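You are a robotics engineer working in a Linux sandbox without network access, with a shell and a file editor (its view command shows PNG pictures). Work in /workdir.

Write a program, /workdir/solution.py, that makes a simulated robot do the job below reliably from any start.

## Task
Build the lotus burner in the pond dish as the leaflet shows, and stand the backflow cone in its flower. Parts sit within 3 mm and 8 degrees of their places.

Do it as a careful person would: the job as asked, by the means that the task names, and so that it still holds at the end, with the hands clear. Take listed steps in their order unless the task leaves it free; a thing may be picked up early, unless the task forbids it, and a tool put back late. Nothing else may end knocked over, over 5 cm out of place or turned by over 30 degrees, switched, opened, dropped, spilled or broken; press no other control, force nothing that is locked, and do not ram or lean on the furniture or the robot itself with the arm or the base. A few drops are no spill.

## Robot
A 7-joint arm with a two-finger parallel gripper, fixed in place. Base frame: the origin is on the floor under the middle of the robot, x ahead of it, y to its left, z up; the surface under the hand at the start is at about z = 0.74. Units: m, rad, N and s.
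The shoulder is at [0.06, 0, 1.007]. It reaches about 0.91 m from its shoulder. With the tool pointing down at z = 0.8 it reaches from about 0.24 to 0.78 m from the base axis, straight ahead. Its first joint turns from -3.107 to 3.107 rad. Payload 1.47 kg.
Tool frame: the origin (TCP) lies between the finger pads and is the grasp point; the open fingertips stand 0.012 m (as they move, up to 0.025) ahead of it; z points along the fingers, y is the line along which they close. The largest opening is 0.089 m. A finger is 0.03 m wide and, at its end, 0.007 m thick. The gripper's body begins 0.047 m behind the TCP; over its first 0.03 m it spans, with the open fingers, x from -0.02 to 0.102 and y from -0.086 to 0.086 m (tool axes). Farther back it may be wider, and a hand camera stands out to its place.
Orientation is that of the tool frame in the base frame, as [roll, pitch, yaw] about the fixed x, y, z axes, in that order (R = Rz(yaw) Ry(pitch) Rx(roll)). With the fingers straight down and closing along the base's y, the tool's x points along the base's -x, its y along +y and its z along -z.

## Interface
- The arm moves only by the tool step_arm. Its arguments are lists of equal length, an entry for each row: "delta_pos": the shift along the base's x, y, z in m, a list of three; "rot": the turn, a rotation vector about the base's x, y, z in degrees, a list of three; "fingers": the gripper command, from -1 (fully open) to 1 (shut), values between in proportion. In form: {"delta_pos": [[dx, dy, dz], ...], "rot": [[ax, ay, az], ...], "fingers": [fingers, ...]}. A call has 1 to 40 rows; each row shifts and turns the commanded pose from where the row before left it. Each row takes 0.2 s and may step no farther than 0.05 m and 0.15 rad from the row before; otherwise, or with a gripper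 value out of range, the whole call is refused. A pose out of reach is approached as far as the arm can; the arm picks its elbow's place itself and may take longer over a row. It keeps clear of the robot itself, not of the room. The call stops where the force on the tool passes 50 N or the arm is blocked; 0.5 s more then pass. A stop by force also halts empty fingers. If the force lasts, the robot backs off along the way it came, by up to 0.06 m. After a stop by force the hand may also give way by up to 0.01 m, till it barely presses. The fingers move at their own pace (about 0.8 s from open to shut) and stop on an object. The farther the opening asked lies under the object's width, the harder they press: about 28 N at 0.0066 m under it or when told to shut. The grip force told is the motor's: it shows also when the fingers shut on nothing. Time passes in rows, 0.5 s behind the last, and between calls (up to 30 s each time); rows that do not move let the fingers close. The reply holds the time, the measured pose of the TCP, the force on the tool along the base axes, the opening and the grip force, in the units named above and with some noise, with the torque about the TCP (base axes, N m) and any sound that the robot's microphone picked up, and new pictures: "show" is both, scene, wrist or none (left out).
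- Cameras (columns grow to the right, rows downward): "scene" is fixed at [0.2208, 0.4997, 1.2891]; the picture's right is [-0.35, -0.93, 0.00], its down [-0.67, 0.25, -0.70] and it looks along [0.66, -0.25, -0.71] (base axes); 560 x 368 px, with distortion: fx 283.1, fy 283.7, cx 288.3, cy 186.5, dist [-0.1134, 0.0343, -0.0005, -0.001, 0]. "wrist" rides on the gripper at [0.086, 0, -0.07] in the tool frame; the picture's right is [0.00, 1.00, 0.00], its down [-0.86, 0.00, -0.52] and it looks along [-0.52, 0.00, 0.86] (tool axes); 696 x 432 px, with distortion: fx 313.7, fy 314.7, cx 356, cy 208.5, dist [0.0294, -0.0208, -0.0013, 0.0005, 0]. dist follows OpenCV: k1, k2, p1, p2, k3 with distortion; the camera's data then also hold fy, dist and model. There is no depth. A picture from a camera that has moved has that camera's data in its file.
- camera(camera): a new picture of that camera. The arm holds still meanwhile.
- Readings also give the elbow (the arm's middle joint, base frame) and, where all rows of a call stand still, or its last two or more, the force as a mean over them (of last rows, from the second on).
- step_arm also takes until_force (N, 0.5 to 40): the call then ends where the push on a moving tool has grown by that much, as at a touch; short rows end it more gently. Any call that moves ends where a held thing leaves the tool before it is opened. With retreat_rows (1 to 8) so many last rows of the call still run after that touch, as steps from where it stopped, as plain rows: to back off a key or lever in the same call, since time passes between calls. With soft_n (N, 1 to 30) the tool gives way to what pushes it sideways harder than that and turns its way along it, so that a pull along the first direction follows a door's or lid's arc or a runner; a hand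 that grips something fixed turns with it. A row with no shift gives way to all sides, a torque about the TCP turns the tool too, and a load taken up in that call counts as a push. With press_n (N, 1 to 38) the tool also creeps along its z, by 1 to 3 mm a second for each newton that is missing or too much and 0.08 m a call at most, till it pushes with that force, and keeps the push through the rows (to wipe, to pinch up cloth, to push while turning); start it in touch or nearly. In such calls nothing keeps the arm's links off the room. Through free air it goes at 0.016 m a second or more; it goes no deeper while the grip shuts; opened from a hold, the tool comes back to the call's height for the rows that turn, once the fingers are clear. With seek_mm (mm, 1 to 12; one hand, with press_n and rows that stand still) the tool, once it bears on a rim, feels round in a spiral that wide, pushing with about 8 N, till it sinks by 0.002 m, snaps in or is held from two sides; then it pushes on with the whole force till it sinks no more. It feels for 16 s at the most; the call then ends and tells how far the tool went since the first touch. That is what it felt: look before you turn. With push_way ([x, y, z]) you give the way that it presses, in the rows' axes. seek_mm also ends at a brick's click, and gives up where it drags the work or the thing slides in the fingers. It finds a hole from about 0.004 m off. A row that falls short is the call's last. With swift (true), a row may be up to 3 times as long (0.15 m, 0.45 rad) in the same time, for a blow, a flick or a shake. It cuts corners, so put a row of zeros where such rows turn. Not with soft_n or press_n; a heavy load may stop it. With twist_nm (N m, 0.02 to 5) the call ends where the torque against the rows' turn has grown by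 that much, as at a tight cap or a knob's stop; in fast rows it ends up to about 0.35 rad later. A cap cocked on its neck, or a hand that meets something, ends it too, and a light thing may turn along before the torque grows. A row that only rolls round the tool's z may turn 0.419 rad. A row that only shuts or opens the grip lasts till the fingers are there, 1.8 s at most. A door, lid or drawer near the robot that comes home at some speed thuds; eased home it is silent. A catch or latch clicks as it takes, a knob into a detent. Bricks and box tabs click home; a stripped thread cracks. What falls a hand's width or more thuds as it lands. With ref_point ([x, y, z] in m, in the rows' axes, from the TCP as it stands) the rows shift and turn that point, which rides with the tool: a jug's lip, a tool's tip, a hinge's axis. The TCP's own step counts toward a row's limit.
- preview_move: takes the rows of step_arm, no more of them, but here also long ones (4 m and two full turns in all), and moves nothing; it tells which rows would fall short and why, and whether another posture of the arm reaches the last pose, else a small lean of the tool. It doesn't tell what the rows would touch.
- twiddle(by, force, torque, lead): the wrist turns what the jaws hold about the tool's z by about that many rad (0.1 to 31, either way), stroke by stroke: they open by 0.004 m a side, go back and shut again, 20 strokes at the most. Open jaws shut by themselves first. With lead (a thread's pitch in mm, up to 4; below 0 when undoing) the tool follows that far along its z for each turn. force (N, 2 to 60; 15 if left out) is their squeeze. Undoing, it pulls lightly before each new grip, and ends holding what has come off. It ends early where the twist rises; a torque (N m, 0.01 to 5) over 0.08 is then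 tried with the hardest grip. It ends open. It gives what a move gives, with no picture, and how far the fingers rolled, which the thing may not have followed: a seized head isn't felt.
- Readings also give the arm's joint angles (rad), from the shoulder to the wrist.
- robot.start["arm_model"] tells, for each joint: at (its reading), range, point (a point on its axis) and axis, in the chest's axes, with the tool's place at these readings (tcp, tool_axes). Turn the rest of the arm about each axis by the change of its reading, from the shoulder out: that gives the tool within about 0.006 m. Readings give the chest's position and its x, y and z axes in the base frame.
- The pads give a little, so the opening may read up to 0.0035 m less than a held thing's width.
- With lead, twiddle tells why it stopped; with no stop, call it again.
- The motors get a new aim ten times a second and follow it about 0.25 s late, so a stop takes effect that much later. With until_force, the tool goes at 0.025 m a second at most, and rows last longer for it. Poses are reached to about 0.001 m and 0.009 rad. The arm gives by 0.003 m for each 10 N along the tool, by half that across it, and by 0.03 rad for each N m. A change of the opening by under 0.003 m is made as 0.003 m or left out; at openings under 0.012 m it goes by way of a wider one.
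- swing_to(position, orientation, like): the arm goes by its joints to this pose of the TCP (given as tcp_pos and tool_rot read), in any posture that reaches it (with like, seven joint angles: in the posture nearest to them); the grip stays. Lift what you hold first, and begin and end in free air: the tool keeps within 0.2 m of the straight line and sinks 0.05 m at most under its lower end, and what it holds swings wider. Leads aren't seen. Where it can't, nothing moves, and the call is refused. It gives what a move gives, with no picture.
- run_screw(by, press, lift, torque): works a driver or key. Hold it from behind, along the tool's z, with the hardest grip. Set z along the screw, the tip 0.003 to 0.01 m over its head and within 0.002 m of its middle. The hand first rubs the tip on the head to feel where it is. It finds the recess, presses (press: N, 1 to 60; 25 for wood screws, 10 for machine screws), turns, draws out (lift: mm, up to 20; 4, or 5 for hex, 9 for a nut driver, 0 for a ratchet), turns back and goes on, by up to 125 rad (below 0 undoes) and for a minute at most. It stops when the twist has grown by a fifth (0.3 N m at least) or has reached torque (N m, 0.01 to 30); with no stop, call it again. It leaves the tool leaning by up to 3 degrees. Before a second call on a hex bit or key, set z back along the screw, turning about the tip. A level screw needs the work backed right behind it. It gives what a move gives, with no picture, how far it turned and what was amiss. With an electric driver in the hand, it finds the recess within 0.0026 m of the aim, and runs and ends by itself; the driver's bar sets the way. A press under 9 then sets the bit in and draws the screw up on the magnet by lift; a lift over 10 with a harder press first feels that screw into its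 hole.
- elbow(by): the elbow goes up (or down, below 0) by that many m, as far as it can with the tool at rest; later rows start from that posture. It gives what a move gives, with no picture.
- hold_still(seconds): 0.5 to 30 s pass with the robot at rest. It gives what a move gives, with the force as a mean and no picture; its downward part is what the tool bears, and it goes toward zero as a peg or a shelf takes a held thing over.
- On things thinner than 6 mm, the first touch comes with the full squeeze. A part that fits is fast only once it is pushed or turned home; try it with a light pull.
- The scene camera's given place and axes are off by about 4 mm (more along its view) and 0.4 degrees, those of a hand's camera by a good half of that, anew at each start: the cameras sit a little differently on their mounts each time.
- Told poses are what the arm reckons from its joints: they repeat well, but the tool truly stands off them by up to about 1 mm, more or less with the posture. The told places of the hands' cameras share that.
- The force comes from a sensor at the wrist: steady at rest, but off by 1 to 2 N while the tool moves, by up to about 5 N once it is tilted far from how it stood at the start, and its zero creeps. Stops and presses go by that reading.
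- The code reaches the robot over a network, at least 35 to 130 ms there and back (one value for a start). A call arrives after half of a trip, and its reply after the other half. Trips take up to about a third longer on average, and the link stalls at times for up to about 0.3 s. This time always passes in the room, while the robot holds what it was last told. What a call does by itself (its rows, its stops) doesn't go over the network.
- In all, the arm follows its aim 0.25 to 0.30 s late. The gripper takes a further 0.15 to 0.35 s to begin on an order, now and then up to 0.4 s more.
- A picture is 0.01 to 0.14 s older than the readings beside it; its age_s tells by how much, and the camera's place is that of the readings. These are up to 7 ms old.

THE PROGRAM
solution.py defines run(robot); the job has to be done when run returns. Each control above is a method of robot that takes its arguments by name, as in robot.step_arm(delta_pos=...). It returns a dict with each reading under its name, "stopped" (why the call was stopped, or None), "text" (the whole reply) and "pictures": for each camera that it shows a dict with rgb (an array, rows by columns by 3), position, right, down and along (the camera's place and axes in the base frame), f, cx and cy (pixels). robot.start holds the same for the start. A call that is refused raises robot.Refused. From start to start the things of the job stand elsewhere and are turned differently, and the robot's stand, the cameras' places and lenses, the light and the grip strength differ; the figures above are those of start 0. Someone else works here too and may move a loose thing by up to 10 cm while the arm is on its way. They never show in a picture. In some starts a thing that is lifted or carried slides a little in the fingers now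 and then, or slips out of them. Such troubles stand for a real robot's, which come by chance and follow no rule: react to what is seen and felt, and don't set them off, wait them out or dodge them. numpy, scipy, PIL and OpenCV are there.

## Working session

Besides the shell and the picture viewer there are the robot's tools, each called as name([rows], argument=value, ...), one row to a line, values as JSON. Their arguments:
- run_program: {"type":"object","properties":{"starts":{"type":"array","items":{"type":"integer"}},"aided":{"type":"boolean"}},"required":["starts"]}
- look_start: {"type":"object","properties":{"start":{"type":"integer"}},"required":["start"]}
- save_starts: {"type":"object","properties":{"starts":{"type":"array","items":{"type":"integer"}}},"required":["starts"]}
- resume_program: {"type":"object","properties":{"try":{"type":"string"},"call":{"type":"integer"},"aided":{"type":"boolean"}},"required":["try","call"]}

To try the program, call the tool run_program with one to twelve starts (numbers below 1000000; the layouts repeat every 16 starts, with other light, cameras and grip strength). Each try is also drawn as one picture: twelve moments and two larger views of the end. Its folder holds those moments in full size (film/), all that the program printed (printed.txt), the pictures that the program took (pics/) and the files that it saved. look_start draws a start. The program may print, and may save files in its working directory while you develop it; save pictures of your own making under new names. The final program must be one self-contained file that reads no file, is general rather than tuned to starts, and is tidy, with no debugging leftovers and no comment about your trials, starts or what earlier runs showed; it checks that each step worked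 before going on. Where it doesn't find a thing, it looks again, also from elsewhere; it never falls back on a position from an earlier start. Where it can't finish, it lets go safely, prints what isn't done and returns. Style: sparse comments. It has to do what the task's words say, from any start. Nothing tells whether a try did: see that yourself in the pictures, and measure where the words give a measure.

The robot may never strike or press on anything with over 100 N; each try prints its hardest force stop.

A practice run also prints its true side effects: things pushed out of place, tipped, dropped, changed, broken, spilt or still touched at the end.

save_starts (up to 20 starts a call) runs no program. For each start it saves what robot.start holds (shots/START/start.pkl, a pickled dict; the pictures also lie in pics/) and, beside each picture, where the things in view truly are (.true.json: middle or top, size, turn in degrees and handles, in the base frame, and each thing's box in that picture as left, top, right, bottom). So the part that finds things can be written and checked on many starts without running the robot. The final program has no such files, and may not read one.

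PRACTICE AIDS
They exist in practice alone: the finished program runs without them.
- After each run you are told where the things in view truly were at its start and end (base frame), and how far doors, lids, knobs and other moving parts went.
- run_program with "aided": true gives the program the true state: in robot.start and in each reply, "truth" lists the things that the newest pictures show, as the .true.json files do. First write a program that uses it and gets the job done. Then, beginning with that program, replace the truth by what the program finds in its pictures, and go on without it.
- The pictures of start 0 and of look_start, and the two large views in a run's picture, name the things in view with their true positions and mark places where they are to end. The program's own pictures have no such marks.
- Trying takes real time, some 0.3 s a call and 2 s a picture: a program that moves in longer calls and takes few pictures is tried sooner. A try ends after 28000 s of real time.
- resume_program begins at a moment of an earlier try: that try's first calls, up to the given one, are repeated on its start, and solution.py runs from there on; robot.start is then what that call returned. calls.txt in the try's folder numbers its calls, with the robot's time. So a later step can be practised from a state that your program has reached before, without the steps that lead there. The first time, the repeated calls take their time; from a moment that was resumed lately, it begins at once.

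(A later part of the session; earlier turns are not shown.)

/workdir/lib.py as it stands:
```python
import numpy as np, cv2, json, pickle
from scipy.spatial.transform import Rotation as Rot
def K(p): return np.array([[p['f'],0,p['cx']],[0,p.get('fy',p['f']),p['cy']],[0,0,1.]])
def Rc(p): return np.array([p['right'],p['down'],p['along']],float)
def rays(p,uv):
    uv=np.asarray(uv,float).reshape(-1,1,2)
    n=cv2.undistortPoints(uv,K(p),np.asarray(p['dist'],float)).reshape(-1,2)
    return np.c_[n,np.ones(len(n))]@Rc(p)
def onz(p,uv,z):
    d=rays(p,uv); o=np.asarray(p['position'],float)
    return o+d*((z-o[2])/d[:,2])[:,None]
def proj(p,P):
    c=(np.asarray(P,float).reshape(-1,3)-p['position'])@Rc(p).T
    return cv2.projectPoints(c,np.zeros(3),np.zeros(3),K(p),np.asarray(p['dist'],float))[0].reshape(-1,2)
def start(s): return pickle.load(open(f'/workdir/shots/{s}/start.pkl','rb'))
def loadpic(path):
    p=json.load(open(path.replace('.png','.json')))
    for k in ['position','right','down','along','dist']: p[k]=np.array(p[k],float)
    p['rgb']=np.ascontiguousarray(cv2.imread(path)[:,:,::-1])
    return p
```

```bash
cd /workdir; cat > base.py <<'E'
import numpy as np, cv2
from scipy.spatial.transform import Rotation as Rot
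CAM_P=np.array([0.086,0,-0.07])
def down(yaw=0,pitch=0):
    # yaw: heading of the camera's look; pitch>0 leans the fingers outward
    return (Rot.from_euler('z',yaw,degrees=True)*Rot.from_euler('y',-pitch,degrees=True)).as_matrix()@np.diag([-1.,1,-1])
class Arm:
    def __init__(s,robot):
        s.r=robot; s.last=robot.start; s.pos=np.array(s.last['tcp_pos']); s.R=Rot.from_euler('xyz',s.last['tool_rot']).as_matrix(); s.f=-1
    def go(s,pos=None,R=None,f=None,show=None,step=0.04,rstep=0.12,hold=0,**kw):
        pos=s.pos if pos is None else np.array(pos,float); R=s.R if R is None else R
        if f is not None: s.f=f
        d=pos-s.pos; w=Rot.from_matrix(R@s.R.T).as_rotvec()
        n=int(max(1,np.ceil(np.linalg.norm(d)/step),np.ceil(np.linalg.norm(w)/rstep)))
        rows=[(d/n,np.degrees(w)/n)]*n+[(np.zeros(3),np.zeros(3))]*hold
        while rows:
            c,rows=rows[:40],rows[40:]
            a=dict(kw)
            if show and not rows: a['show']=show
            s.last=s.r.step_arm(delta_pos=[x[0].tolist() for x in c],rot=[x[1].tolist() for x in c],fingers=[s.f]*len(c),**a)
            if s.last['stopped']: break
        s.pos=pos; s.R=R
        m=np.array(s.last['tcp_pos']); mR=Rot.from_euler('xyz',s.last['tool_rot']).as_matrix()
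        e=np.linalg.norm(m-pos)
        print('go',np.round(pos,4),'err',np.round((m-pos)*1000,1),np.round(np.degrees(Rot.from_matrix(mR@R.T).as_rotvec()),2),'stop',s.last['stopped'],'F',s.last['wrist_force'],'open',s.last['opening'],s.last['finger_force'],'q',s.last['joint angles'])
        if s.last['stopped'] or e>0.004: s.pos=m; s.R=mR; print(s.last['text'])
        return s.last
    def look(s,target,dist,yaw=0,pitch=0,f=None,ang=31.1):
        R=down(yaw,pitch); a=np.radians(ang)
        along=R@np.array([-np.sin(a),0,np.cos(a)])
        return s.go(np.array(target)-along*dist-R@CAM_P,R,f,show='wrist',hold=2)
E
cat > e1.py <<'E'
def run(robot):
    a=Arm(robot)
    a.go([0.5,0.3,1.05])
    c=np.array([0.845,0.455,0.87])
    a.look(c,0.36,yaw=-8,pitch=30,ang=20)
    u=np.array([0.136,0.99,0]); v=np.array([0.5,-0.07,0.866])
    for dv in [0.06,-0.01,-0.08]:
        for du in [0.13,0,-0.13]:
            a.look(c+du*u+dv*v,0.2,yaw=-8,pitch=20,ang=25)
    a.go([0.55,0.3,1.05],down())
    a.look([0.53,0.152,0.76],0.2,ang=20)
    a.look([0.53,0.152,0.76],0.2,pitch=-20,ang=20)
E
cat base.py e1.py > solution.py
```

```text
(no output)
```

run_program(starts=[0], aided=true)

```text
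start 0: the program ran to its end; ended at 18 s after 14 calls; force stops 0; side effects: none; picture: runs/003_start0/film.png
truly, at the start (base frame, m): pond dish middle [0.53, 0.152, 0.757], turned 91.0 degrees; short stem middle [0.544, 0.402, 0.775], turned -54.0 degrees; large lotus leaf middle [0.402, -0.033, 0.754], turned 168.0 degrees; medium stem middle [0.464, 0.512, 0.79], turned -54.0 degrees; medium lotus leaf middle [0.716, -0.103, 0.754], turned -54.0 degrees; long stem middle [0.57, 0.366, 0.805], turned -54.0 degrees; small lotus leaf middle [0.765, -0.291, 0.754], turned 76.0 degrees; extra long stem middle [0.491, 0.475, 0.82], turned -54.0 degrees; lotus flower middle [0.65, -0.007, 0.758], turned 71.0 degrees; lotus bud middle [0.66, 0.245, 0.78], turned -69.0 degrees; backflow cone middle [0.469, -0.007, 0.757], turned -136.0 degrees
truly, at the end (base frame, m): pond dish middle [0.53, 0.152, 0.757], turned 91.0 degrees; short stem middle [0.544, 0.402, 0.775], turned -54.0 degrees; large lotus leaf middle [0.402, -0.033, 0.754], turned 168.0 degrees; medium stem middle [0.464, 0.512, 0.79], turned -54.0 degrees; medium lotus leaf middle [0.716, -0.103, 0.754], turned -54.0 degrees; long stem middle [0.57, 0.366, 0.805], turned -54.0 degrees; extra long stem middle [0.491, 0.475, 0.82], turned -54.0 degrees; lotus flower middle [0.65, -0.007, 0.758], turned 71.0 degrees; lotus bud middle [0.66, 0.245, 0.78], turned -69.0 degrees; backflow cone middle [0.469, -0.007, 0.757], turned -136.0 degrees; stem rack middle [0.517, 0.439, 0.75], turned -54.0 degrees; leaflet middle [0.87, 0.453, 0.873], turned -98.0 degrees

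tool_rot: [-3.129, 0.065, -3.133]
wrist_force: [-0.1, -0.2, -0.1]
wrist_torque: [0.02, -0.01, -0.01]
opening: 0.0887
finger_force: 0.0
joint angles: [1.356, 1.44, -2.211, 1.375, 1.545, 2.157, 3.06]
elbow: [0.162, 0.271, 1.076]
out of reach, approached as far as the arm can: row 1 (row 1: joint 7 at its end (1 is at the shoulder); short by 0.035 m and 0.035 rad)
joints allow a turn about the tool's z of: [0.0, -6.109]
chest position: [0.0, 0.0001, 1.0071]
chest axes: [[1.0, 0.0, 0.0], [0.0, 1.0, 0.0], [0.0, 0.0, 1.0]]
go [0.7687 0.4657 0.9058] err [-238.4 -143.7  138.6] [ 0.36 16.3   8.29] stop None F [-0.3, -0.1, -0.1] open 0.0887 0.1 q [1.354, 1.438, -2.211, 1.372, 1.546, 2.157, 3.063]
time_s: 10.6
tcp_pos: [0.5303, 0.322, 1.0444]
tool_rot: [-3.129, 0.065, -3.133]
wrist_force: [-0.3, -0.1, -0.1]
wrist_torque: [0.03, -0.03, 0.0]
opening: 0.0887
finger_force: 0.1
joint angles: [1.354, 1.438, -2.211, 1.372, 1.546, 2.157, 3.063]
elbow: [0.1619, 0.2709, 1.077]
out of reach, approached as far as the arm can: row 1 (row 1: joint 7 at its end (1 is at the shoulder); short by 0.038 m and 0.035 rad)
joints allow a turn about the tool's z of: [0.0, -6.109]
chest position: [0.0, 0.0001, 1.0071]
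chest axes: [[1.0, 0.0, 0.0], [0.0, 1.0, 0.0], [0.0, 0.0, 1.0]]
go [0.751  0.337  0.9058] err [-217.6  -14.9  136.4] [ 0.35 16.19  8.29] stop None F [-0.1, -0.2, -0.1] open 0.0887 0.0 q [1.328, 1.466, -2.243, 1.365, 1.592, 2.183, 3.065]
time_s: 11.5
tcp_pos: [0.5334, 0.3221, 1.0422]
tool_rot: [-3.129, 0.067, -3.133]
wrist_force: [-0.1, -0.2, -0.1]
wrist_torque: [0.02, -0.01, 0.01]
opening: 0.0887
finger_force: 0.0
joint angles: [1.328, 1.466, -2.243, 1.365, 1.592, 2.183, 3.065]
elbow: [0.1691, 0.27, 1.0699]
out of reach, approached as far as the arm can: row 1 (row 1: joint 7 at its end (1 is at the shoulder); short by 0.034 m and 0.035 rad)
joints allow a turn about the tool's z of: [0.0, -6.109]
chest position: [0.0, 0.0001, 1.0071]
chest axes: [[1.0, 0.0, 0.0], [0.0, 1.0, 0.0], [0.0, 0.0, 1.0]]
go [0.55 0.3  1.05] err [-0.2  0.5 -0.6] [-0.21 -0.    0.21] stop None F [0.0, 0.0, 0.0] open 0.0887 0.1 q [1.229, 1.389, -2.196, 1.253, 1.576, 2.217, 3.056]
go [0.5476 0.152  0.8779] err [-0.4  0.1 -0.3] [-0.09 -0.11  0.21] stop None F [-0.1, 0.0, 0.0] open 0.0887 0.1 q [1.347, 1.733, -1.983, 1.901, 1.597, 2.009, 2.627]
go [0.5869 0.152  0.8648] err [ 0.2 -1.5 -0.6] [-0.09 -0.    0.24] stop None F [0.1, 0.0, 0.7] open 0.0887 0.1 q [0.965, 1.548, -1.861, 1.295, 1.492, 2.182, 2.752]
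```

```bash
cd /workdir; ls runs/003_start0 runs/003_start0/*/; cat runs/003_start0/calls.txt; grep '^go' runs/003_start0/printed.txt | cut -c1-220
```

```text
runs/003_start0:
calls.txt
film
film.png
pics
printed.txt
solution.py

runs/003_start0/film/:
00_0s.png
01_0s.png
02_5s.png
03_5s.png
04_5s.png
05_11s.png
06_11s.png
07_18s.png
08_18s.png
09_18s.png
10_18s.png
11_18s.png

runs/003_start0/pics/:
000_scene.json
000_scene.png
000_wrist.json
000_wrist.png
002_wrist.json
002_wrist.png
003_wrist.json
003_wrist.png
004_wrist.json
004_wrist.png
006_wrist.json
006_wrist.png
007_wrist.json
007_wrist.png
008_wrist.json
008_wrist.png
009_wrist.json
009_wrist.png
010_wrist.json
010_wrist.png
011_wrist.json
011_wrist.png
013_wrist.json
013_wrist.png
015_wrist.json
015_wrist.png
016_wrist.json
016_wrist.png
1 2.4 s step_arm
2 3.4 s step_arm
3 4.3 s step_arm
4 5.2 s step_arm
5 6.1 s step_arm
6 7.0 s step_arm
7 7.9 s step_arm
8 8.8 s step_arm
9 9.7 s step_arm
10 10.6 s step_arm
11 11.5 s step_arm
12 13.2 s step_arm
13 15.5 s step_arm
14 18.0 s step_arm
go [0.5  0.3  1.05] err [-0.1  0.1  0.5] [-0.23 -0.   -0.07] stop None F [0.3, 0.0, 0.0] open 0.0887 0.1 q [1.557, 1.157, -1.943, 1.478, 1.159, 1.948, 3.063]
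go [0.6803 0.4781 1.0838] err [-163.6 -160.7  -31.7] [ 1.56 27.11  7.11] stop None F [0.5, -0.2, -0.4] open 0.0887 0.1 q [1.37, 1.436, -2.236, 1.398, 1.531, 2.196, 3.063]
go [0.8564 0.5846 1.027 ] err [-339.7 -265.6   25.2] [ 0.96 17.18  7.39] stop None F [-0.1, 0.0, -0.2] open 0.0887 0.1 q [1.37, 1.433, -2.234, 1.393, 1.532, 2.196, 3.067]
go [0.8387 0.4559 1.027 ] err [-321.2 -137.4   24.4] [ 0.84 17.19  7.77] stop None F [-0.2, -0.1, -0.3] open 0.0887 0.0 q [1.339, 1.471, -2.283, 1.395, 1.59, 2.238, 3.056]
go [0.821  0.3272 1.027 ] err [-295.1   -9.2   22.5] [ 0.69 16.8   7.81] stop None F [-0.3, 0.0, -0.4] open 0.0887 0.0 q [1.365, 1.415, -2.199, 1.375, 1.517, 2.157, 3.061]
go [0.8214 0.5895 0.9664] err [-294.7 -270.7   82.2] [ 0.58 16.69  7.73] stop None F [-0.1, 0.1, 0.1] open 0.0887 0.0 q [1.354, 1.431, -2.218, 1.374, 1.541, 2.173, 3.065]
go [0.8037 0.4608 0.9664] err [-276.3 -140.8   81. ] [ 0.61 16.74  8.33] stop None F [-0.1, 0.1, -0.1] open 0.0887 0.0 q [1.353, 1.431, -2.215, 1.372, 1.543, 2.169, 3.058]
go [0.786  0.3321 0.9664] err [-256.4  -12.    79.9] [ 0.35 16.19  8.29] stop None F [-0.3, 0.1, -0.1] open 0.0887 0.1 q [1.354, 1.436, -2.215, 1.374, 1.543, 2.161, 3.058]
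go [0.7864 0.5944 0.9058] err [-256.7 -273.3  138.4] [ 0.36 16.3   8.29] stop None F [-0.1, -0.2, -0.1] open 0.0887 0.0 q [1.356, 1.44, -2.211, 1.375, 1.545, 2.157, 3.06]
go [0.7687 0.4657 0.9058] err [-238.4 -143.7  138.6] [ 0.36 16.3   8.29] stop None F [-0.3, -0.1, -0.1] open 0.0887 0.1 q [1.354, 1.438, -2.211, 1.372, 1.546, 2.157, 3.063]
go [0.751  0.337  0.9058] err [-217.6  -14.9  136.4] [ 0.35 16.19  8.29] stop None F [-0.1, -0.2, -0.1] open 0.0887 0.0 q [1.328, 1.466, -2.243, 1.365, 1.592, 2.183, 3.065]
go [0.55 0.3  1.05] err [-0.2  0.5 -0.6] [-0.21 -0.    0.21] stop None F [0.0, 0.0, 0.0] open 0.0887 0.1 q [1.229, 1.389, -2.196, 1.253, 1.576, 2.217, 3.056]
go [0.5476 0.152  0.8779] err [-0.4  0.1 -0.3] [-0.09 -0.11  0.21] stop None F [-0.1, 0.0, 0.0] open 0.0887 0.1 q [1.347, 1.733, -1.983, 1.901, 1.597, 2.009, 2.627]
go [0.5869 0.152  0.8648] err [ 0.2 -1.5 -0.6] [-0.09 -0.    0.24] stop None F [0.1, 0.0, 0.7] open 0.0887 0.1 q [0.965, 1.548, -1.861, 1.295, 1.492, 2.182, 2.752]
```

View /workdir/runs/003_start0/film.png

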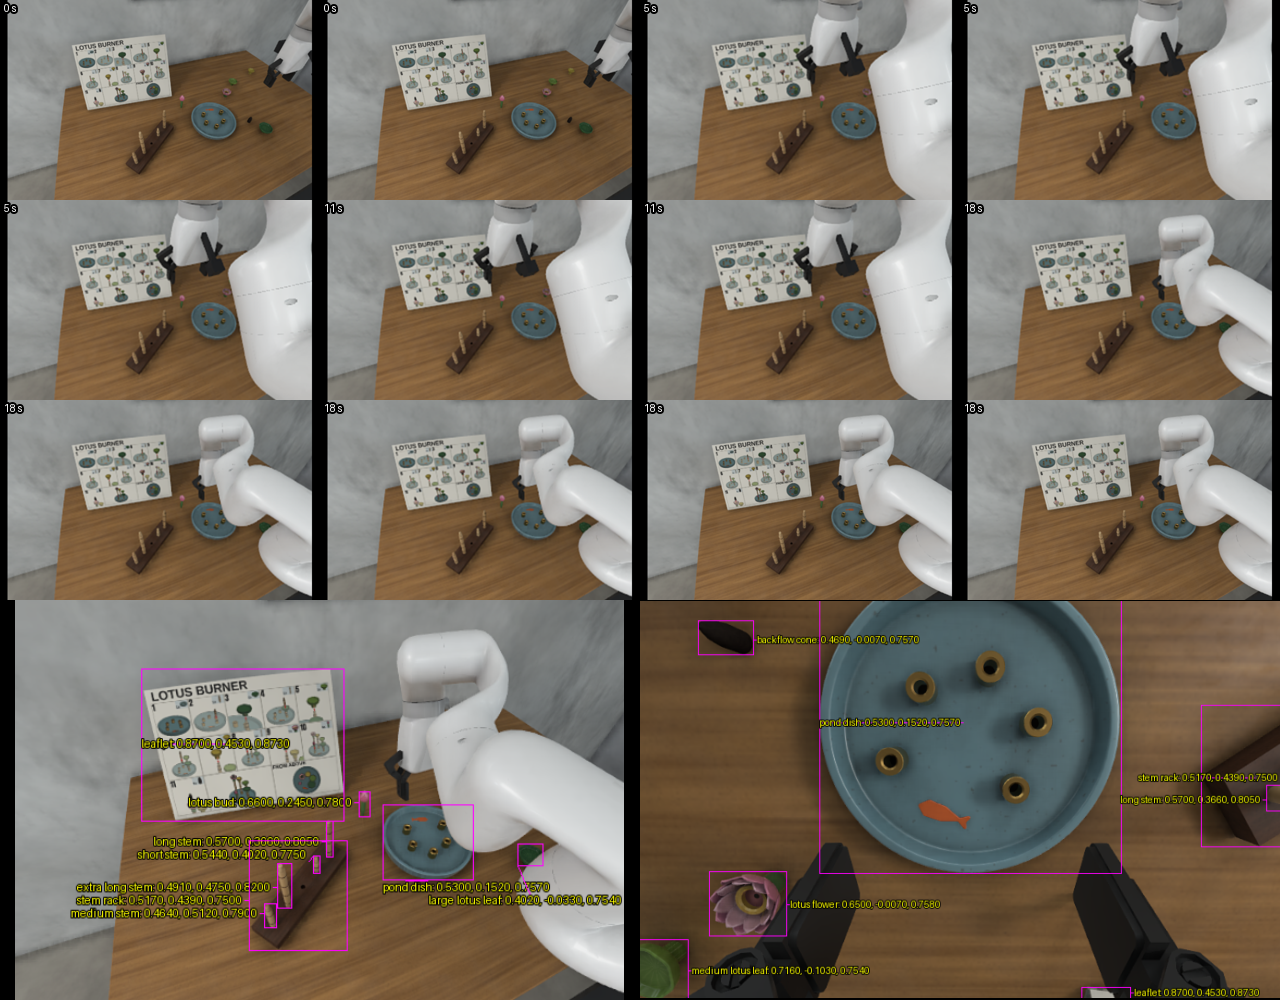

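```bash
cd /workdir; cat > base.py <<'E'
import numpy as np, cv2
from scipy.spatial.transform import Rotation as Rot
CAM_P=np.array([0.086,0,-0.07])
def down(yaw=0,pitch=0):
    # yaw: direction of tool x (camera side); pitch>0 leans the fingers toward it
    return (Rot.from_euler('z',yaw,degrees=True)*Rot.from_euler('y',-pitch,degrees=True)).as_matrix()@np.diag([1.,-1,-1])
def rotm(a,t):
    Kx=np.array([[0,-a[2],a[1]],[a[2],0,-a[0]],[-a[1],a[0],0]])
    return np.eye(3)+np.sin(t)*Kx+(1-np.cos(t))*Kx@Kx
class Kin:
    def __init__(s,st):
        m=st['arm_model']; s.at=np.array(m['at']); s.lim=np.array(m['range']); C=np.array(st['chest axes']).T; o=np.array(st['chest position'])
        s.pt=np.array(m['point'])@C.T+o; s.ax=np.array(m['axis'])@C.T; s.ax/=np.linalg.norm(s.ax,axis=1)[:,None]
        s.tcp=C@np.array(m['tcp'])+o; s.R=C@np.array(m['tool_axes']).T
    def fk(s,q):
        R=np.eye(3); t=np.zeros(3); P=[]; A=[]
        for i in range(7):
            P.append(R@s.pt[i]+t); A.append(R@s.ax[i])
            Ri=rotm(s.ax[i],q[i]-s.at[i]); t=t+R@(s.pt[i]-Ri@s.pt[i]); R=R@Ri
        return R@s.tcp+t,R@s.R,np.array(P),np.array(A)
    def ik(s,pos,R,seed=None):
        az=np.arctan2(pos[1],pos[0]-0.06)
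        if seed is None:
            h=np.arctan2(R[1,0],R[0,0]); j7=(az-h+np.pi)%(2*np.pi)-np.pi
            seed=np.array([az,0.3,0,1.5,0,1.2,np.clip(j7,-2.9,2.9)])
        q=np.array(seed,float)
        for it in range(150):
            p,Rq,P,A=s.fk(q)
            e=np.r_[pos-p,0.3*Rot.from_matrix(R@Rq.T).as_rotvec()]
            J=np.vstack([np.cross(A,p-P).T,0.3*A.T])
            Ji=J.T@np.linalg.inv(J@J.T+1e-4*np.eye(6))
            n=np.zeros(7); n[2]=-0.3*q[2]
            dq=Ji@e+((np.eye(7)-Ji@J)@n if it<100 else 0)
            q=np.clip(q+dq*min(1,0.3/max(1e-9,np.abs(dq).max())),s.lim[:,0]+0.03,s.lim[:,1]-0.03)
            if np.abs(dq).max()<1e-4: break
        return q,np.linalg.norm(e)
class Arm:
    def __init__(s,robot):
        s.r=robot; s.last=robot.start; s.pos=np.array(s.last['tcp_pos']); s.R=Rot.from_euler('xyz',s.last['tool_rot']).as_matrix(); s.f=-1
        s.k=Kin(robot.start if 'arm_model' in robot.start else MODEL)
    def swing(s,pos,R):
        pos=np.array(pos,float); q,e=s.k.ik(pos,R)
        s.last=s.r.swing_to(position=pos.tolist(),orientation=Rot.from_matrix(R).as_euler('xyz').tolist(),like=q.tolist())
        print('swing',e,np.round(q,2),s.last['text'])
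        s.pos=np.array(s.last['tcp_pos']); s.R=Rot.from_euler('xyz',s.last['tool_rot']).as_matrix()
    def go(s,pos=None,R=None,f=None,show=None,step=0.04,rstep=0.12,hold=0,**kw):
        pos=s.pos if pos is None else np.array(pos,float); R=s.R if R is None else R
        if f is not None: s.f=f
        d=pos-s.pos; w=Rot.from_matrix(R@s.R.T).as_rotvec()
        n=int(max(1,np.ceil(np.linalg.norm(d)/step),np.ceil(np.linalg.norm(w)/rstep)))
        rows=[(d/n,np.degrees(w)/n)]*n+[(np.zeros(3),np.zeros(3))]*hold
        while rows:
            c,rows=rows[:40],rows[40:]
            a=dict(kw)
            if show and not rows: a['show']=show
            s.last=s.r.step_arm(delta_pos=[x[0].tolist() for x in c],rot=[x[1].tolist() for x in c],fingers=[s.f]*len(c),**a)
            if s.last['stopped']: break
        s.pos=pos; s.R=R
        m=np.array(s.last['tcp_pos']); mR=Rot.from_euler('xyz',s.last['tool_rot']).as_matrix()
        e=np.linalg.norm(m-pos)
        print('go',np.round(pos,4),'err',np.round((m-pos)*1000,1),np.round(np.degrees(Rot.from_matrix(mR@R.T).as_rotvec()),2),'stop',s.last['stopped'],'F',s.last['wrist_force'],'open',s.last['opening'],s.last['finger_force'],'q',s.last['joint angles'])
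        if s.last['stopped'] or e>0.004: s.pos=m; s.R=mR; print(s.last['text'])
        return s.last
    def lookpose(s,target,dist,yaw=0,pitch=0,ang=31.1):
        R=down(yaw,pitch); a=np.radians(ang)
        along=R@np.array([-np.sin(a),0,np.cos(a)])
        return np.array(target)-along*dist-R@CAM_P,R
    def look(s,target,dist,yaw=0,pitch=0,f=None,ang=31.1):
        return s.go(*s.lookpose(target,dist,yaw,pitch,ang),f,show='wrist',hold=2)
E
cat > e1.py <<'E'
def run(robot):
    a=Arm(robot)
    a.swing([0.5,0.1,1.05],down(10))
    a.go([0.55,0.3,1.08],down(10,60))
    c=np.array([0.87,0.453,0.873])
    a.look(c,0.36,yaw=0,pitch=70,ang=20)
    u=np.array([0.136,0.99,0]); v=np.array([0.5,-0.07,0.866])
    for dv in [0.08,0.01,-0.06]:
        for du in [0.13,0,-0.13]:
            a.look(c+du*u+dv*v,0.2,yaw=5,pitch=65,ang=25)
    a.go([0.55,0.3,1.05],down(10))
E
cat base.py e1.py > solution.py; python3 -c "
from lib import *; from base import *
k=Kin(start(0)); st=start(5); print(k.fk(st['joint angles'])[:2], st['tcp_pos'])
print(np.round(k.fk(np.zeros(7))[2],4),np.round(k.fk(np.zeros(7))[3],3),k.fk(np.zeros(7))[:2])
for x in [0.3,0.5,0.7,0.75,0.78,0.8,0.85,0.9]:
  for pit in [0,15,30,45,60,90]:
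    q,e=k.ik(np.array([x,0,0.77]),down(0,pit)); print(x,pit,np.round(q,2),round(e,4))
"
```

```text
(array([ 0.3379598 , -0.33482888,  1.06838405]), array([[-9.99996466e-01, -2.89623287e-03,  3.60183797e-04],
       [-2.89721031e-03,  9.99992509e-01, -2.86147286e-03],
       [-3.51413667e-04, -2.86262626e-03, -9.99995926e-01]])) [0.3377, -0.3348, 1.0675]
[[ 6.0000e-02  1.0000e-04  1.0071e+00]
 [ 6.0000e-02  1.0000e-04  1.0071e+00]
 [ 6.0000e-02  1.0000e-04  1.3001e+00]
 [ 1.1260e-01  1.0000e-04  1.3001e+00]
 [ 3.5100e-02  2.0000e-04  1.6426e+00]
 [ 3.5100e-02  2.0000e-04  1.6426e+00]
 [-4.1000e-02  1.0000e-04  1.7396e+00]] [[ 0.  0.  1.]
 [-0.  1.  0.]
 [ 0.  0.  1.]
 [ 0.  1. -0.]
 [ 0.  0.  1.]
 [ 0.  1. -0.]
 [ 0.  0.  1.]] (array([-4.09591220e-02,  1.23163913e-04,  1.88937812e+00]), array([[-1.00000071e+00,  4.79286355e-05,  1.62201991e-04],
       [-4.79487836e-05, -1.00000079e+00,  1.22611867e-04],
       [ 1.61727975e-04,  1.22724182e-04,  1.00000006e+00]]))
0.3 0 [ 0.   -0.32 -0.    3.06 -0.    0.4  -0.  ] 0.0
0.3 15 [ 0.   -0.48  0.    3.13  0.    0.08 -0.  ] 0.1044
0.3 30 [3.02 0.29 3.02 3.01 3.02 0.1  3.02] 0.0576
0.3 45 [-0.    0.97  0.    3.13 -0.   -1.63 -0.  ] 0.0595
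0.3 60 [-1.66  1.79  0.26  3.13 -0.78 -1.63 -1.84] 0.0248
0.3 90 [-1.52  1.9  -0.01  2.76 -1.58 -1.63 -1.51] 0.0001
0.5 0 [-0.    0.26 -0.    2.36  0.    0.52 -0.  ] 0.0
0.5 15 [-0.    0.21  0.    2.58  0.    0.09 -0.  ] 0.0
0.5 30 [-0.    0.27  0.    2.74 -0.   -0.39 -0.  ] 0.0
0.5 45 [-0.    0.49 -0.    2.8  -0.   -0.93  0.  ] 0.0
0.5 60 [-0.    0.8  -0.    2.73 -0.   -1.44  0.  ] 0.0
0.5 90 [-0.94  1.65  0.63  2.45 -0.76 -1.63 -1.09] 0.0571
0.7 0 [-0.    0.81  0.    1.44  0.    0.89 -0.  ] 0.0
0.7 15 [-0.    0.68  0.    1.77  0.    0.43 -0.  ] 0.0
0.7 30 [-0.    0.65  0.    1.99  0.   -0.02 -0.  ] 0.0
0.7 45 [-0.    0.72  0.    2.11  0.   -0.47 -0.  ] 0.0
0.7 60 [-0.    0.88  0.    2.11 -0.   -0.89 -0.  ] 0.0
0.7 90 [-0.    1.31  0.    1.77 -0.   -1.51 -0.  ] 0.0
0.75 0 [-0.    1.02  0.    1.06  0.    1.06 -0.  ] 0.0
0.75 15 [-0.    0.82  0.    1.51  0.    0.55 -0.  ] 0.0
0.75 30 [-0.    0.77  0.    1.77  0.    0.09 -0.  ] 0.0
0.75 45 [-0.    0.81  0.    1.9   0.   -0.36 -0.  ] 0.0
0.75 60 [-0.    0.95  0.    1.91 -0.   -0.77 -0.  ] 0.0
0.75 90 [-0.    1.37  0.    1.56 -0.   -1.37 -0.  ] 0.0
0.78 0 [-0.    1.25  0.    0.64  0.    1.25 -0.  ] 0.0
0.78 15 [-0.    0.93  0.    1.31  0.    0.64 -0.  ] 0.0
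0.78 30 [-0.    0.85  0.    1.61  0.    0.16 -0.  ] 0.0
0.78 45 [-0.    0.88  0.    1.76  0.   -0.28 -0.  ] 0.0
0.78 60 [-0.    1.    0.    1.78 -0.   -0.69 -0.  ] 0.0
0.78 90 [-0.    1.42  0.    1.42 -0.   -1.27 -0.  ] 0.0
0.8 0 [-0.    1.31  0.    0.53 -0.    1.29  0.  ] 0.0155
0.8 15 [-0.    1.01  0.    1.16  0.    0.71 -0.  ] 0.0
0.8 30 [-0.    0.9   0.    1.5   0.    0.21 -0.  ] 0.0
0.8 45 [-0.    0.93  0.    1.66  0.   -0.23 -0.  ] 0.0
0.8 60 [-0.    1.04  0.    1.69 -0.   -0.63 -0.  ] 0.0
0.8 90 [-0.    1.47  0.    1.3  -0.   -1.2  -0.  ] 0.0
0.85 0 [-0.    1.37  0.    0.43 -0.    1.29  0.  ] 0.0587
0.85 15 [-0.    1.46  0.    0.33 -0.    1.09  0.  ] 0.0038
0.85 30 [-0.    1.09  0.    1.15  0.    0.38 -0.  ] 0.0
0.85 45 [-0.    1.07  0.    1.38  0.   -0.09 -0.  ] 0.0
0.85 60 [-0.    1.16  0.    1.42 -0.   -0.48 -0.  ] 0.0
0.85 90 [-0.    1.63  0.    0.92 -0.   -0.98 -0.  ] 0.0
0.9 0 [-0.    1.4   0.    0.39 -0.    1.21  0.  ] 0.0967
0.9 15 [-0.    1.37  0.    0.5  -0.    0.98  0.  ] 0.0521
0.9 30 [-0.    1.54  0.    0.3  -0.    0.77  0.  ] 0.0052
0.9 45 [-0.    1.27  0.    0.97  0.    0.11 -0.  ] 0.0
0.9 60 [-0.    1.34  0.    1.05 -0.   -0.29 -0.  ] 0.0
0.9 90 [-0.14  2.03  2.22  0.61 -1.37 -0.4  -1.02] 0.1543
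```

run_program(starts=[0], aided=true)

```text
start 0: the program ran to its end; ended at 29 s after 13 calls; force stops 0; side effects: none; picture: runs/004_start0/film.png
truly, at the start (base frame, m): pond dish middle [0.53, 0.152, 0.757], turned 91.0 degrees; short stem middle [0.544, 0.402, 0.775], turned -54.0 degrees; large lotus leaf middle [0.402, -0.033, 0.754], turned 168.0 degrees; medium stem middle [0.464, 0.512, 0.79], turned -54.0 degrees; medium lotus leaf middle [0.716, -0.103, 0.754], turned -54.0 degrees; long stem middle [0.57, 0.366, 0.805], turned -54.0 degrees; small lotus leaf middle [0.765, -0.291, 0.754], turned 76.0 degrees; extra long stem middle [0.491, 0.475, 0.82], turned -54.0 degrees; lotus flower middle [0.65, -0.007, 0.758], turned 71.0 degrees; lotus bud middle [0.66, 0.245, 0.78], turned -69.0 degrees; backflow cone middle [0.469, -0.007, 0.757], turned -136.0 degrees
truly, at the end (base frame, m): pond dish middle [0.53, 0.152, 0.757], turned 91.0 degrees; short stem middle [0.544, 0.402, 0.775], turned -54.0 degrees; large lotus leaf middle [0.402, -0.033, 0.754], turned 168.0 degrees; medium stem middle [0.464, 0.512, 0.79], turned -54.0 degrees; medium lotus leaf middle [0.716, -0.103, 0.754], turned -54.0 degrees; long stem middle [0.57, 0.366, 0.805], turned -54.0 degrees; small lotus leaf middle [0.765, -0.291, 0.754], turned 76.0 degrees; extra long stem middle [0.491, 0.475, 0.82], turned -54.0 degrees; lotus flower middle [0.65, -0.007, 0.758], turned 71.0 degrees; lotus bud middle [0.66, 0.245, 0.78], turned -69.0 degrees; backflow cone middle [0.469, -0.007, 0.757], turned -136.0 degrees; stem rack middle [0.517, 0.439, 0.75], turned -54.0 degrees; leaflet middle [0.87, 0.453, 0.873], turned -98.0 degrees
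87 0.0 q [0.302, 1.136, 0.738, 0.834, -1.836, 0.742, 1.415]
go [0.7912 0.3099 0.988 ] err [-0.6  0.   0.1] [ 0.14 -0.08 -0.07] stop None F [-0.6, -0.1, -2.5] open 0.0887 0.1 q [-0.052, 0.792, 0.7, 1.403, -1.96, 0.574, 1.707]
go [0.7916 0.5722 0.9273] err [ -0.8 -73.5  17.7] [ 0.17 -0.07 -0.19] stop None F [-0.5, -0.4, -2.3] open 0.0887 0.0 q [0.555, 1.403, 0.75, 0.405, -1.822, 0.771, 1.299]
time_s: 16.3
tcp_pos: [0.7908, 0.4987, 0.945]
tool_rot: [-3.135, -1.136, 0.078]
wrist_force: [-0.5, -0.4, -2.3]
wrist_torque: [0.05, -0.38, 0.05]
opening: 0.0887
finger_force: 0.0
joint angles: [0.555, 1.403, 0.75, 0.405, -1.822, 0.771, 1.299]
elbow: [0.2921, 0.1859, 1.0179]
out of reach, approached as far as the arm can: row 6 (row 6: the arm is stretched; short by 0.036 m and 0.0 rad)
joints allow a turn about the tool's z of: [1.92, -4.363]
chest position: [0.0, 0.0001, 1.0071]
chest axes: [[1.0, 0.0, 0.0], [0.0, 1.0, 0.0001], [0.0, -0.0001, 1.0]]
go [0.7739 0.4435 0.9273] err [ 0.2  0.3 -0.4] [0.04 0.03 0.07] stop None F [-0.4, -0.2, -2.6] open 0.0887 0.0 q [0.426, 1.004, 0.358, 1.065, -1.765, 0.616, 1.733]
go [0.7562 0.3148 0.9273] err [ 0.3  0.3 -0.2] [0.01 0.03 0.02] stop None F [-0.7, -0.2, -2.5] open 0.0887 0.1 q [0.251, 0.688, 0.262, 1.524, -2.044, 0.454, 2.089]
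go [0.7566 0.5771 0.8667] err [ -0.8 -43.    7.5] [-0.11  0.3  -0.09] stop None F [-0.5, -0.6, -3.7] open 0.0887 0.2 q [0.686, 1.508, 0.471, 0.323, -1.641, 0.735, 1.412]
time_s: 22.1
tcp_pos: [0.7558, 0.5341, 0.8742]
tool_rot: [3.138, -1.129, 0.089]
wrist_force: [-0.5, -0.6, -3.7]
wrist_torque: [0.09, -0.52, 0.1]
opening: 0.0887
finger_force: 0.2
joint angles: [0.686, 1.508, 0.471, 0.323, -1.641, 0.735, 1.412]
elbow: [0.2729, 0.205, 0.978]
out of reach, approached as far as the arm can: row 6 (row 6: the arm is stretched; short by 0.007 m and 0.0 rad)
joints allow a turn about the tool's z of: [1.571, -4.538]
chest position: [0.0, 0.0002, 1.0071]
chest axes: [[1.0, 0.0, 0.0], [0.0, 1.0, -0.0001], [0.0, 0.0001, 1.0]]
go [0.7389 0.4484 0.8667] err [ 1.1 -1.3  1.4] [-0.33 -0.23  0.03] stop None F [-0.7, -0.3, -2.8] open 0.0887 0.0 q [0.443, 0.995, 0.356, 1.218, -1.946, 0.675, 1.965]
go [0.7212 0.3197 0.8667] err [ 1.2 -1.2  1.5] [-0.33 -0.24  0.14] stop None F [-0.7, -0.4, -2.6] open 0.0887 0.1 q [0.267, 0.705, 0.288, 1.655, -2.232, 0.571, 2.304]
go [0.55 0.3  1.05] err [ 0.8 -0.9  0.6] [ 0.42 -0.22  0.31] stop None F [0.3, -0.4, -0.2] open 0.0887 0.2 q [-0.042, 0.436, 0.792, 1.358, -0.305, 1.464, 0.553]
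```

```bash
cd /workdir; ls runs/004_start0/pics/*.png; cat > rect.py <<'E'
import sys,glob
from lib import *
c=np.array([0.87,0.453,0.873]); yaw=np.radians(-8)
u=-np.array([-np.sin(yaw),np.cos(yaw),0]); h=np.array([np.cos(yaw),np.sin(yaw),0])
fs=sorted(glob.glob('runs/004_start0/pics/*wrist.png'))[1:]
ims=[cv2.imread(f) for f in fs]
cv2.imwrite('tmp/a.png',cv2.resize(ims[0],None,fx=2,fy=2,interpolation=cv2.INTER_CUBIC))
for i in range(1,10): cv2.imwrite(f'tmp/l{i}.png',cv2.resize(ims[i],None,fx=2,fy=2,interpolation=cv2.INTER_CUBIC))
E
python3 rect.py
```

```text
runs/004_start0/pics/000_scene.png
runs/004_start0/pics/000_wrist.png
runs/004_start0/pics/004_wrist.png
runs/004_start0/pics/005_wrist.png
runs/004_start0/pics/006_wrist.png
runs/004_start0/pics/008_wrist.png
runs/004_start0/pics/009_wrist.png
runs/004_start0/pics/010_wrist.png
runs/004_start0/pics/012_wrist.png
runs/004_start0/pics/013_wrist.png
runs/004_start0/pics/014_wrist.png
runs/004_start0/pics/016_wrist.png
```

View /workdir/tmp/a.png

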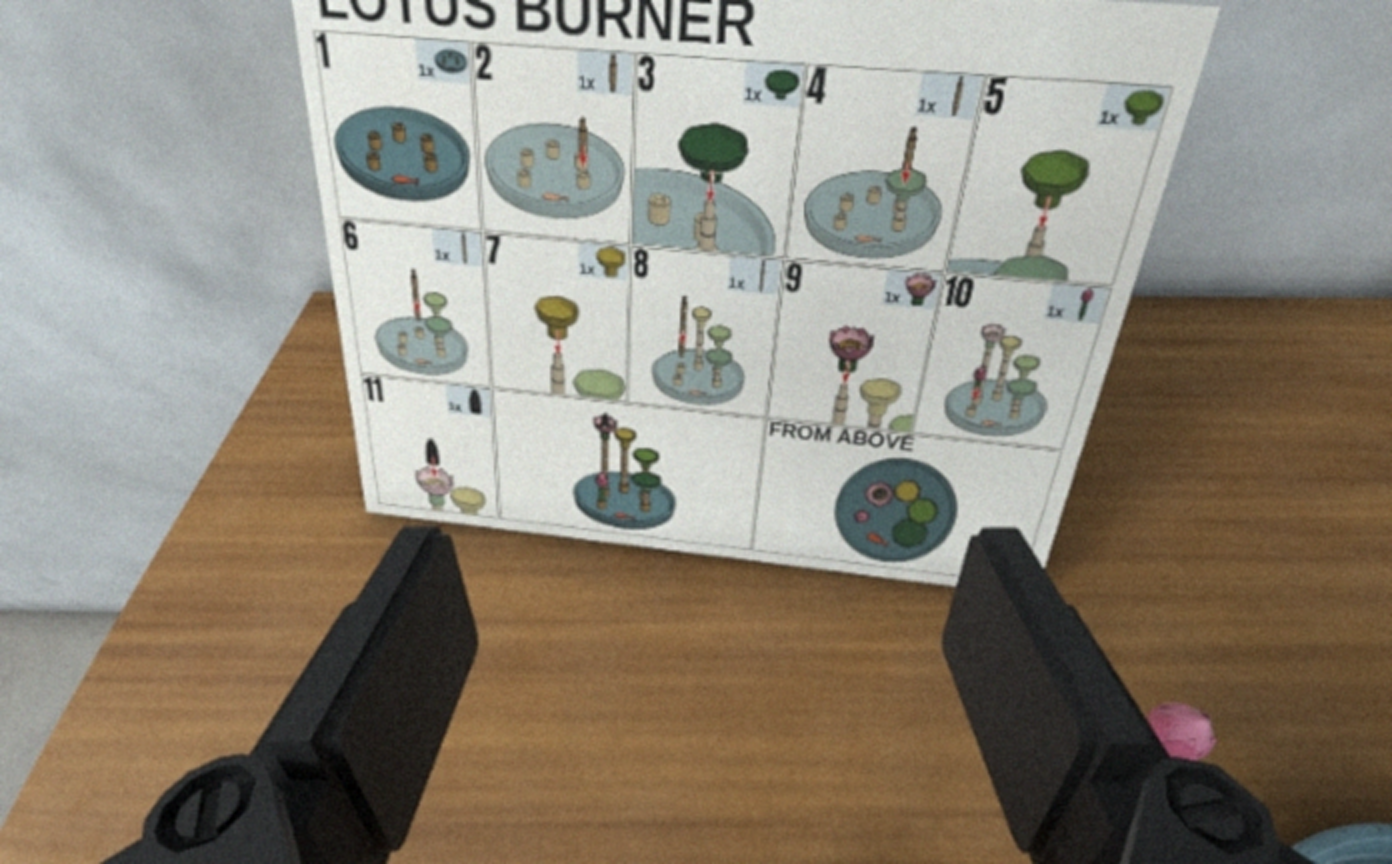

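```bash
cd /workdir; python3 -c "
import cv2,numpy as np
ims=[cv2.imread(f'tmp/l{i}.png')[:620] for i in range(1,10)]
cv2.imwrite('tmp/a.png',np.vstack([ims[1],ims[4]]))
cv2.imwrite('tmp/b.png',np.vstack([ims[6],ims[8]]))
"
```

```text
(no output)
```

View /workdir/tmp/a.png

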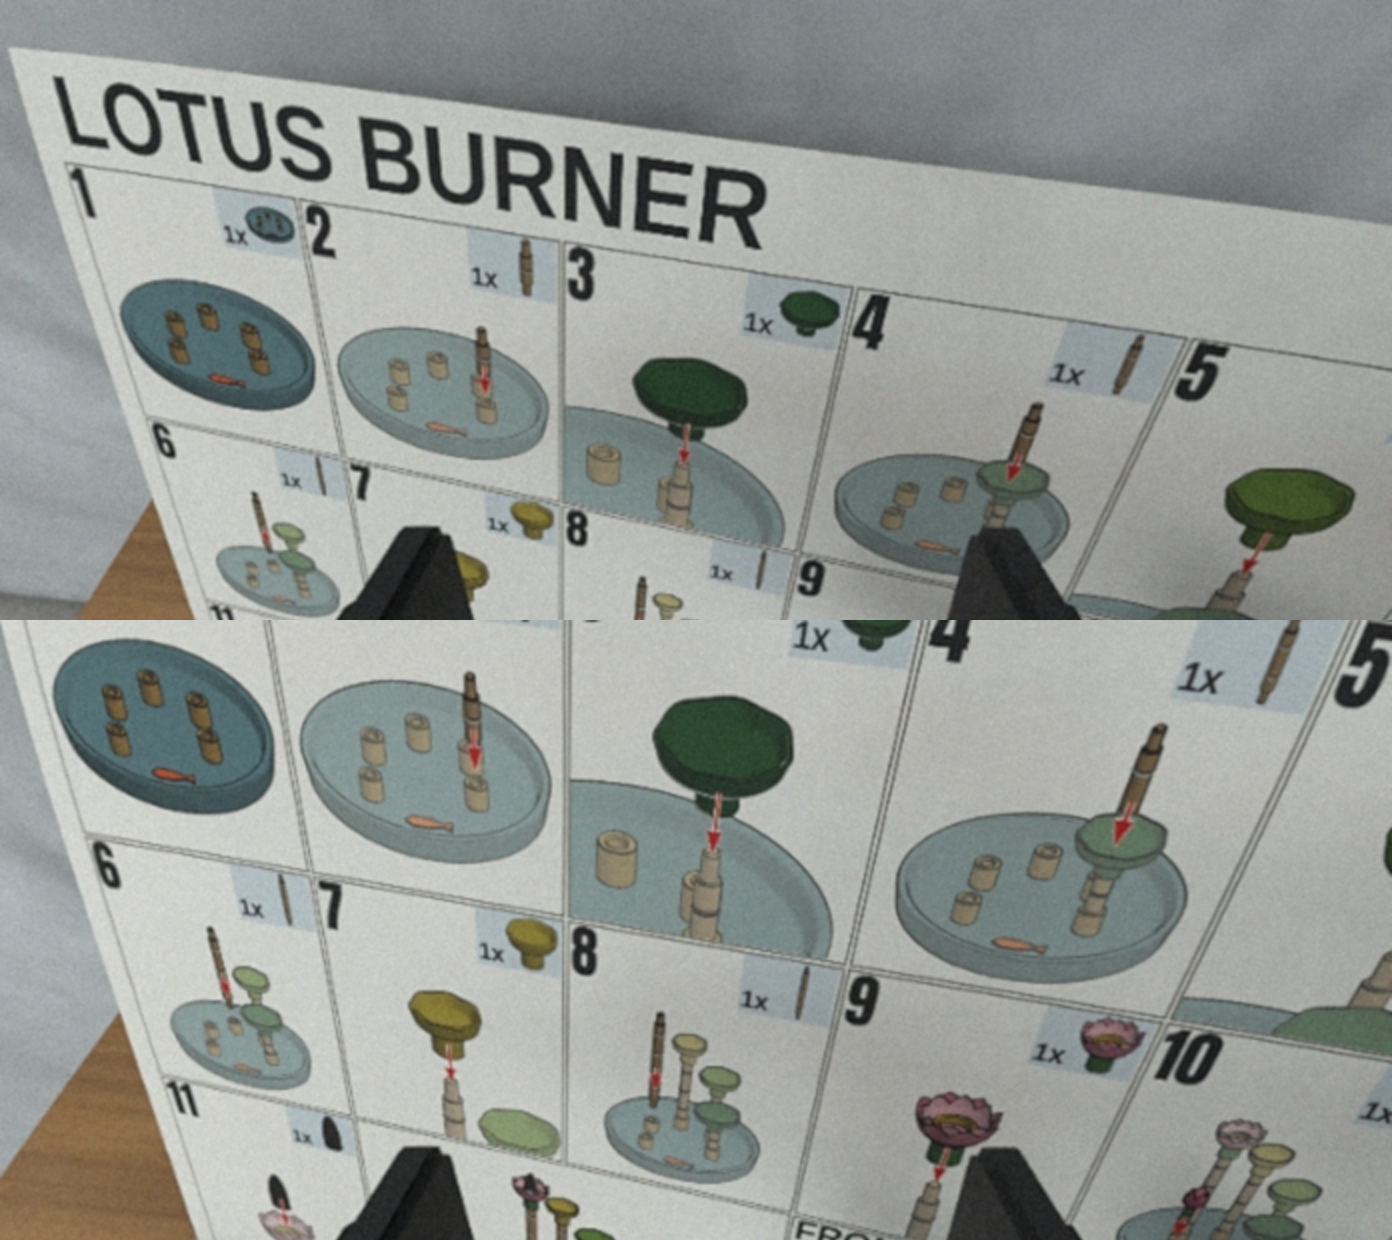

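View /workdir/tmp/b.png

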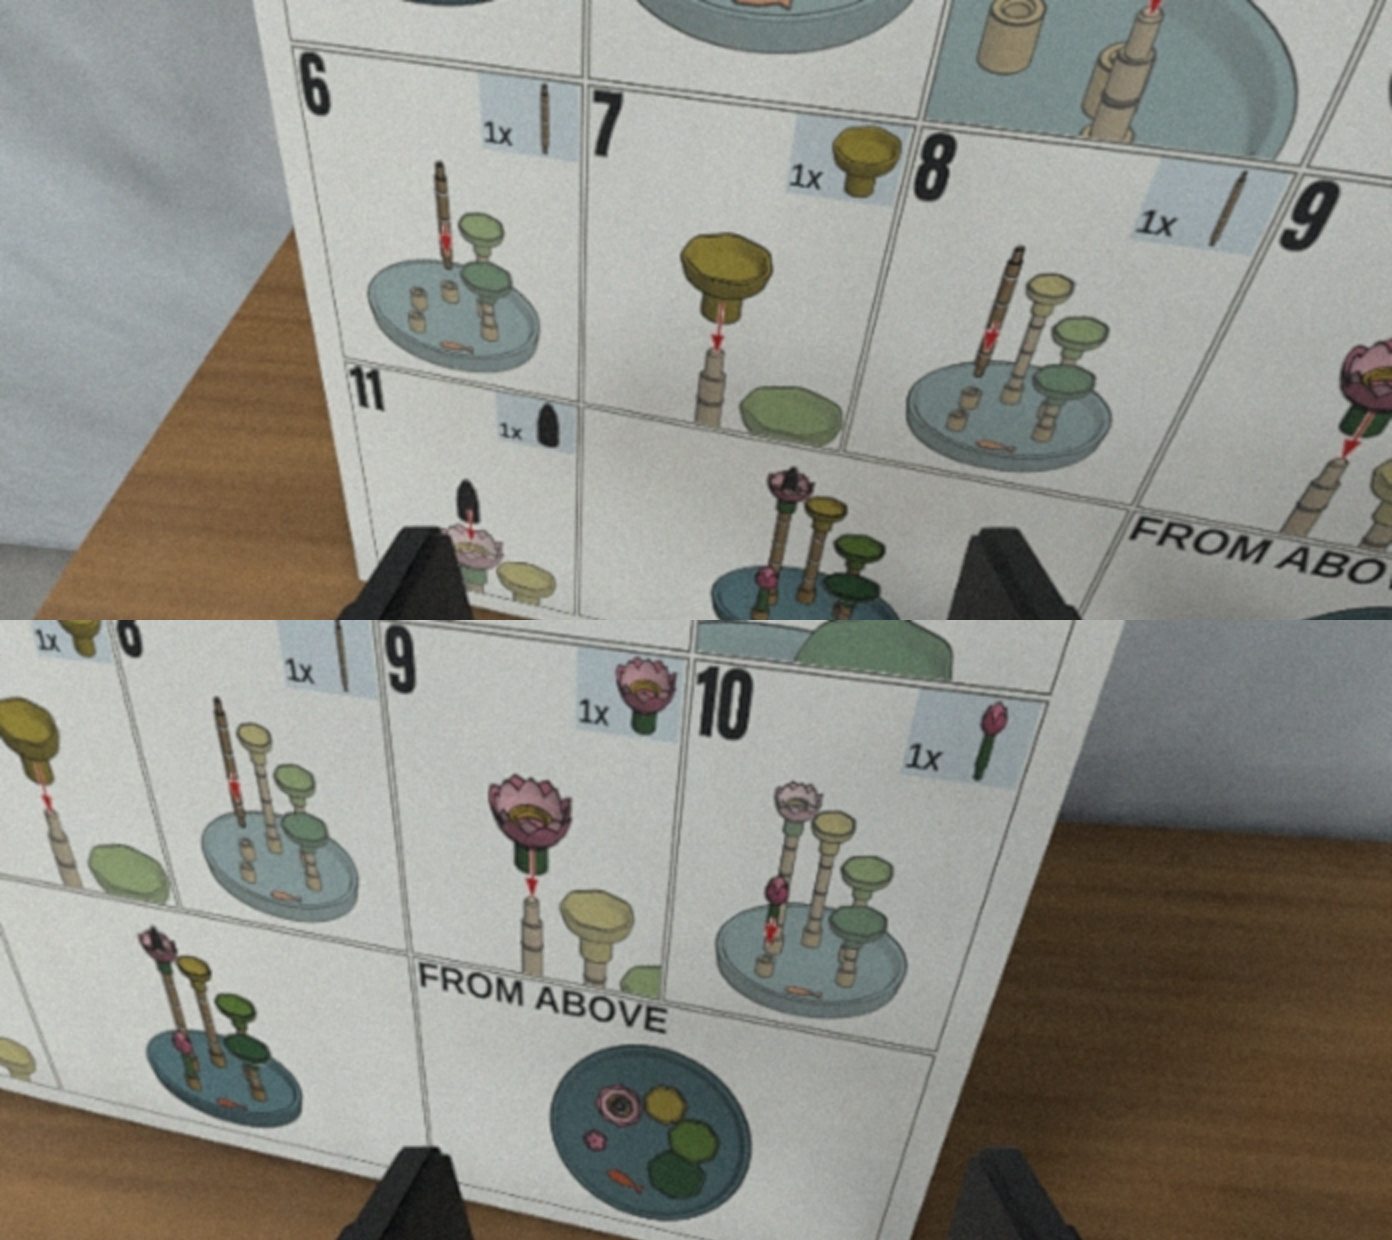

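```bash
cd /workdir; cat > e1.py <<'E'
def run(robot):
    a=Arm(robot)
    T={}
    for t in robot.start['truth']: T[t['name']]=np.array(t['centre'])
    print(robot.start['truth'][:2] if isinstance(robot.start['truth'],list) else robot.start['truth'])
    a.swing([0.5,0.0,1.0],down(0))
    def side(n,yaw,z,pitch=-15,back=0.02,up=0.0):
        c=T[n].copy(); d=np.array([np.cos(np.radians(yaw)),np.sin(np.radians(yaw)),0])
        p=c+d*back; p[2]=z
        a.go([p[0],p[1],0.95],down(yaw,0))
        a.go(p,down(yaw,pitch),show='wrist',hold=3)
        print('PIC',n)
        a.go([p[0],p[1],0.95],down(yaw,0))
    def top(n,yaw,z,dist=0.13):
        c=T[n].copy(); c[2]=z
        p,R=a.lookpose(c,dist,yaw,10,ang=10)
        a.go([p[0],p[1],0.95],down(yaw,0))
        a.go(p,R,show='wrist',hold=3)
        print('PIC top',n)
        a.go([p[0],p[1],0.95],down(yaw,0))
    side('large lotus leaf',-90,0.775,-22,0.03)
    top('large lotus leaf',-90,0.77)
    side('backflow cone',0,0.775,-22,0.01)
    side('lotus flower',-130,0.775,-22,0.02)
    top('lotus flower',-130,0.77)
    side('medium lotus leaf',-130,0.775,-22,0.02)
    side('lotus bud',140,0.79,-22,0.02)
    side('short stem',-144,0.80,-22,0.03)
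    side('extra long stem',-144,0.87,-22,0.03)
    side('pond dish',-20,0.815,-15,0.04)
    top('pond dish',0,0.774,0.14)
E
cat base.py e1.py > solution.py
```

```text
(no output)
```

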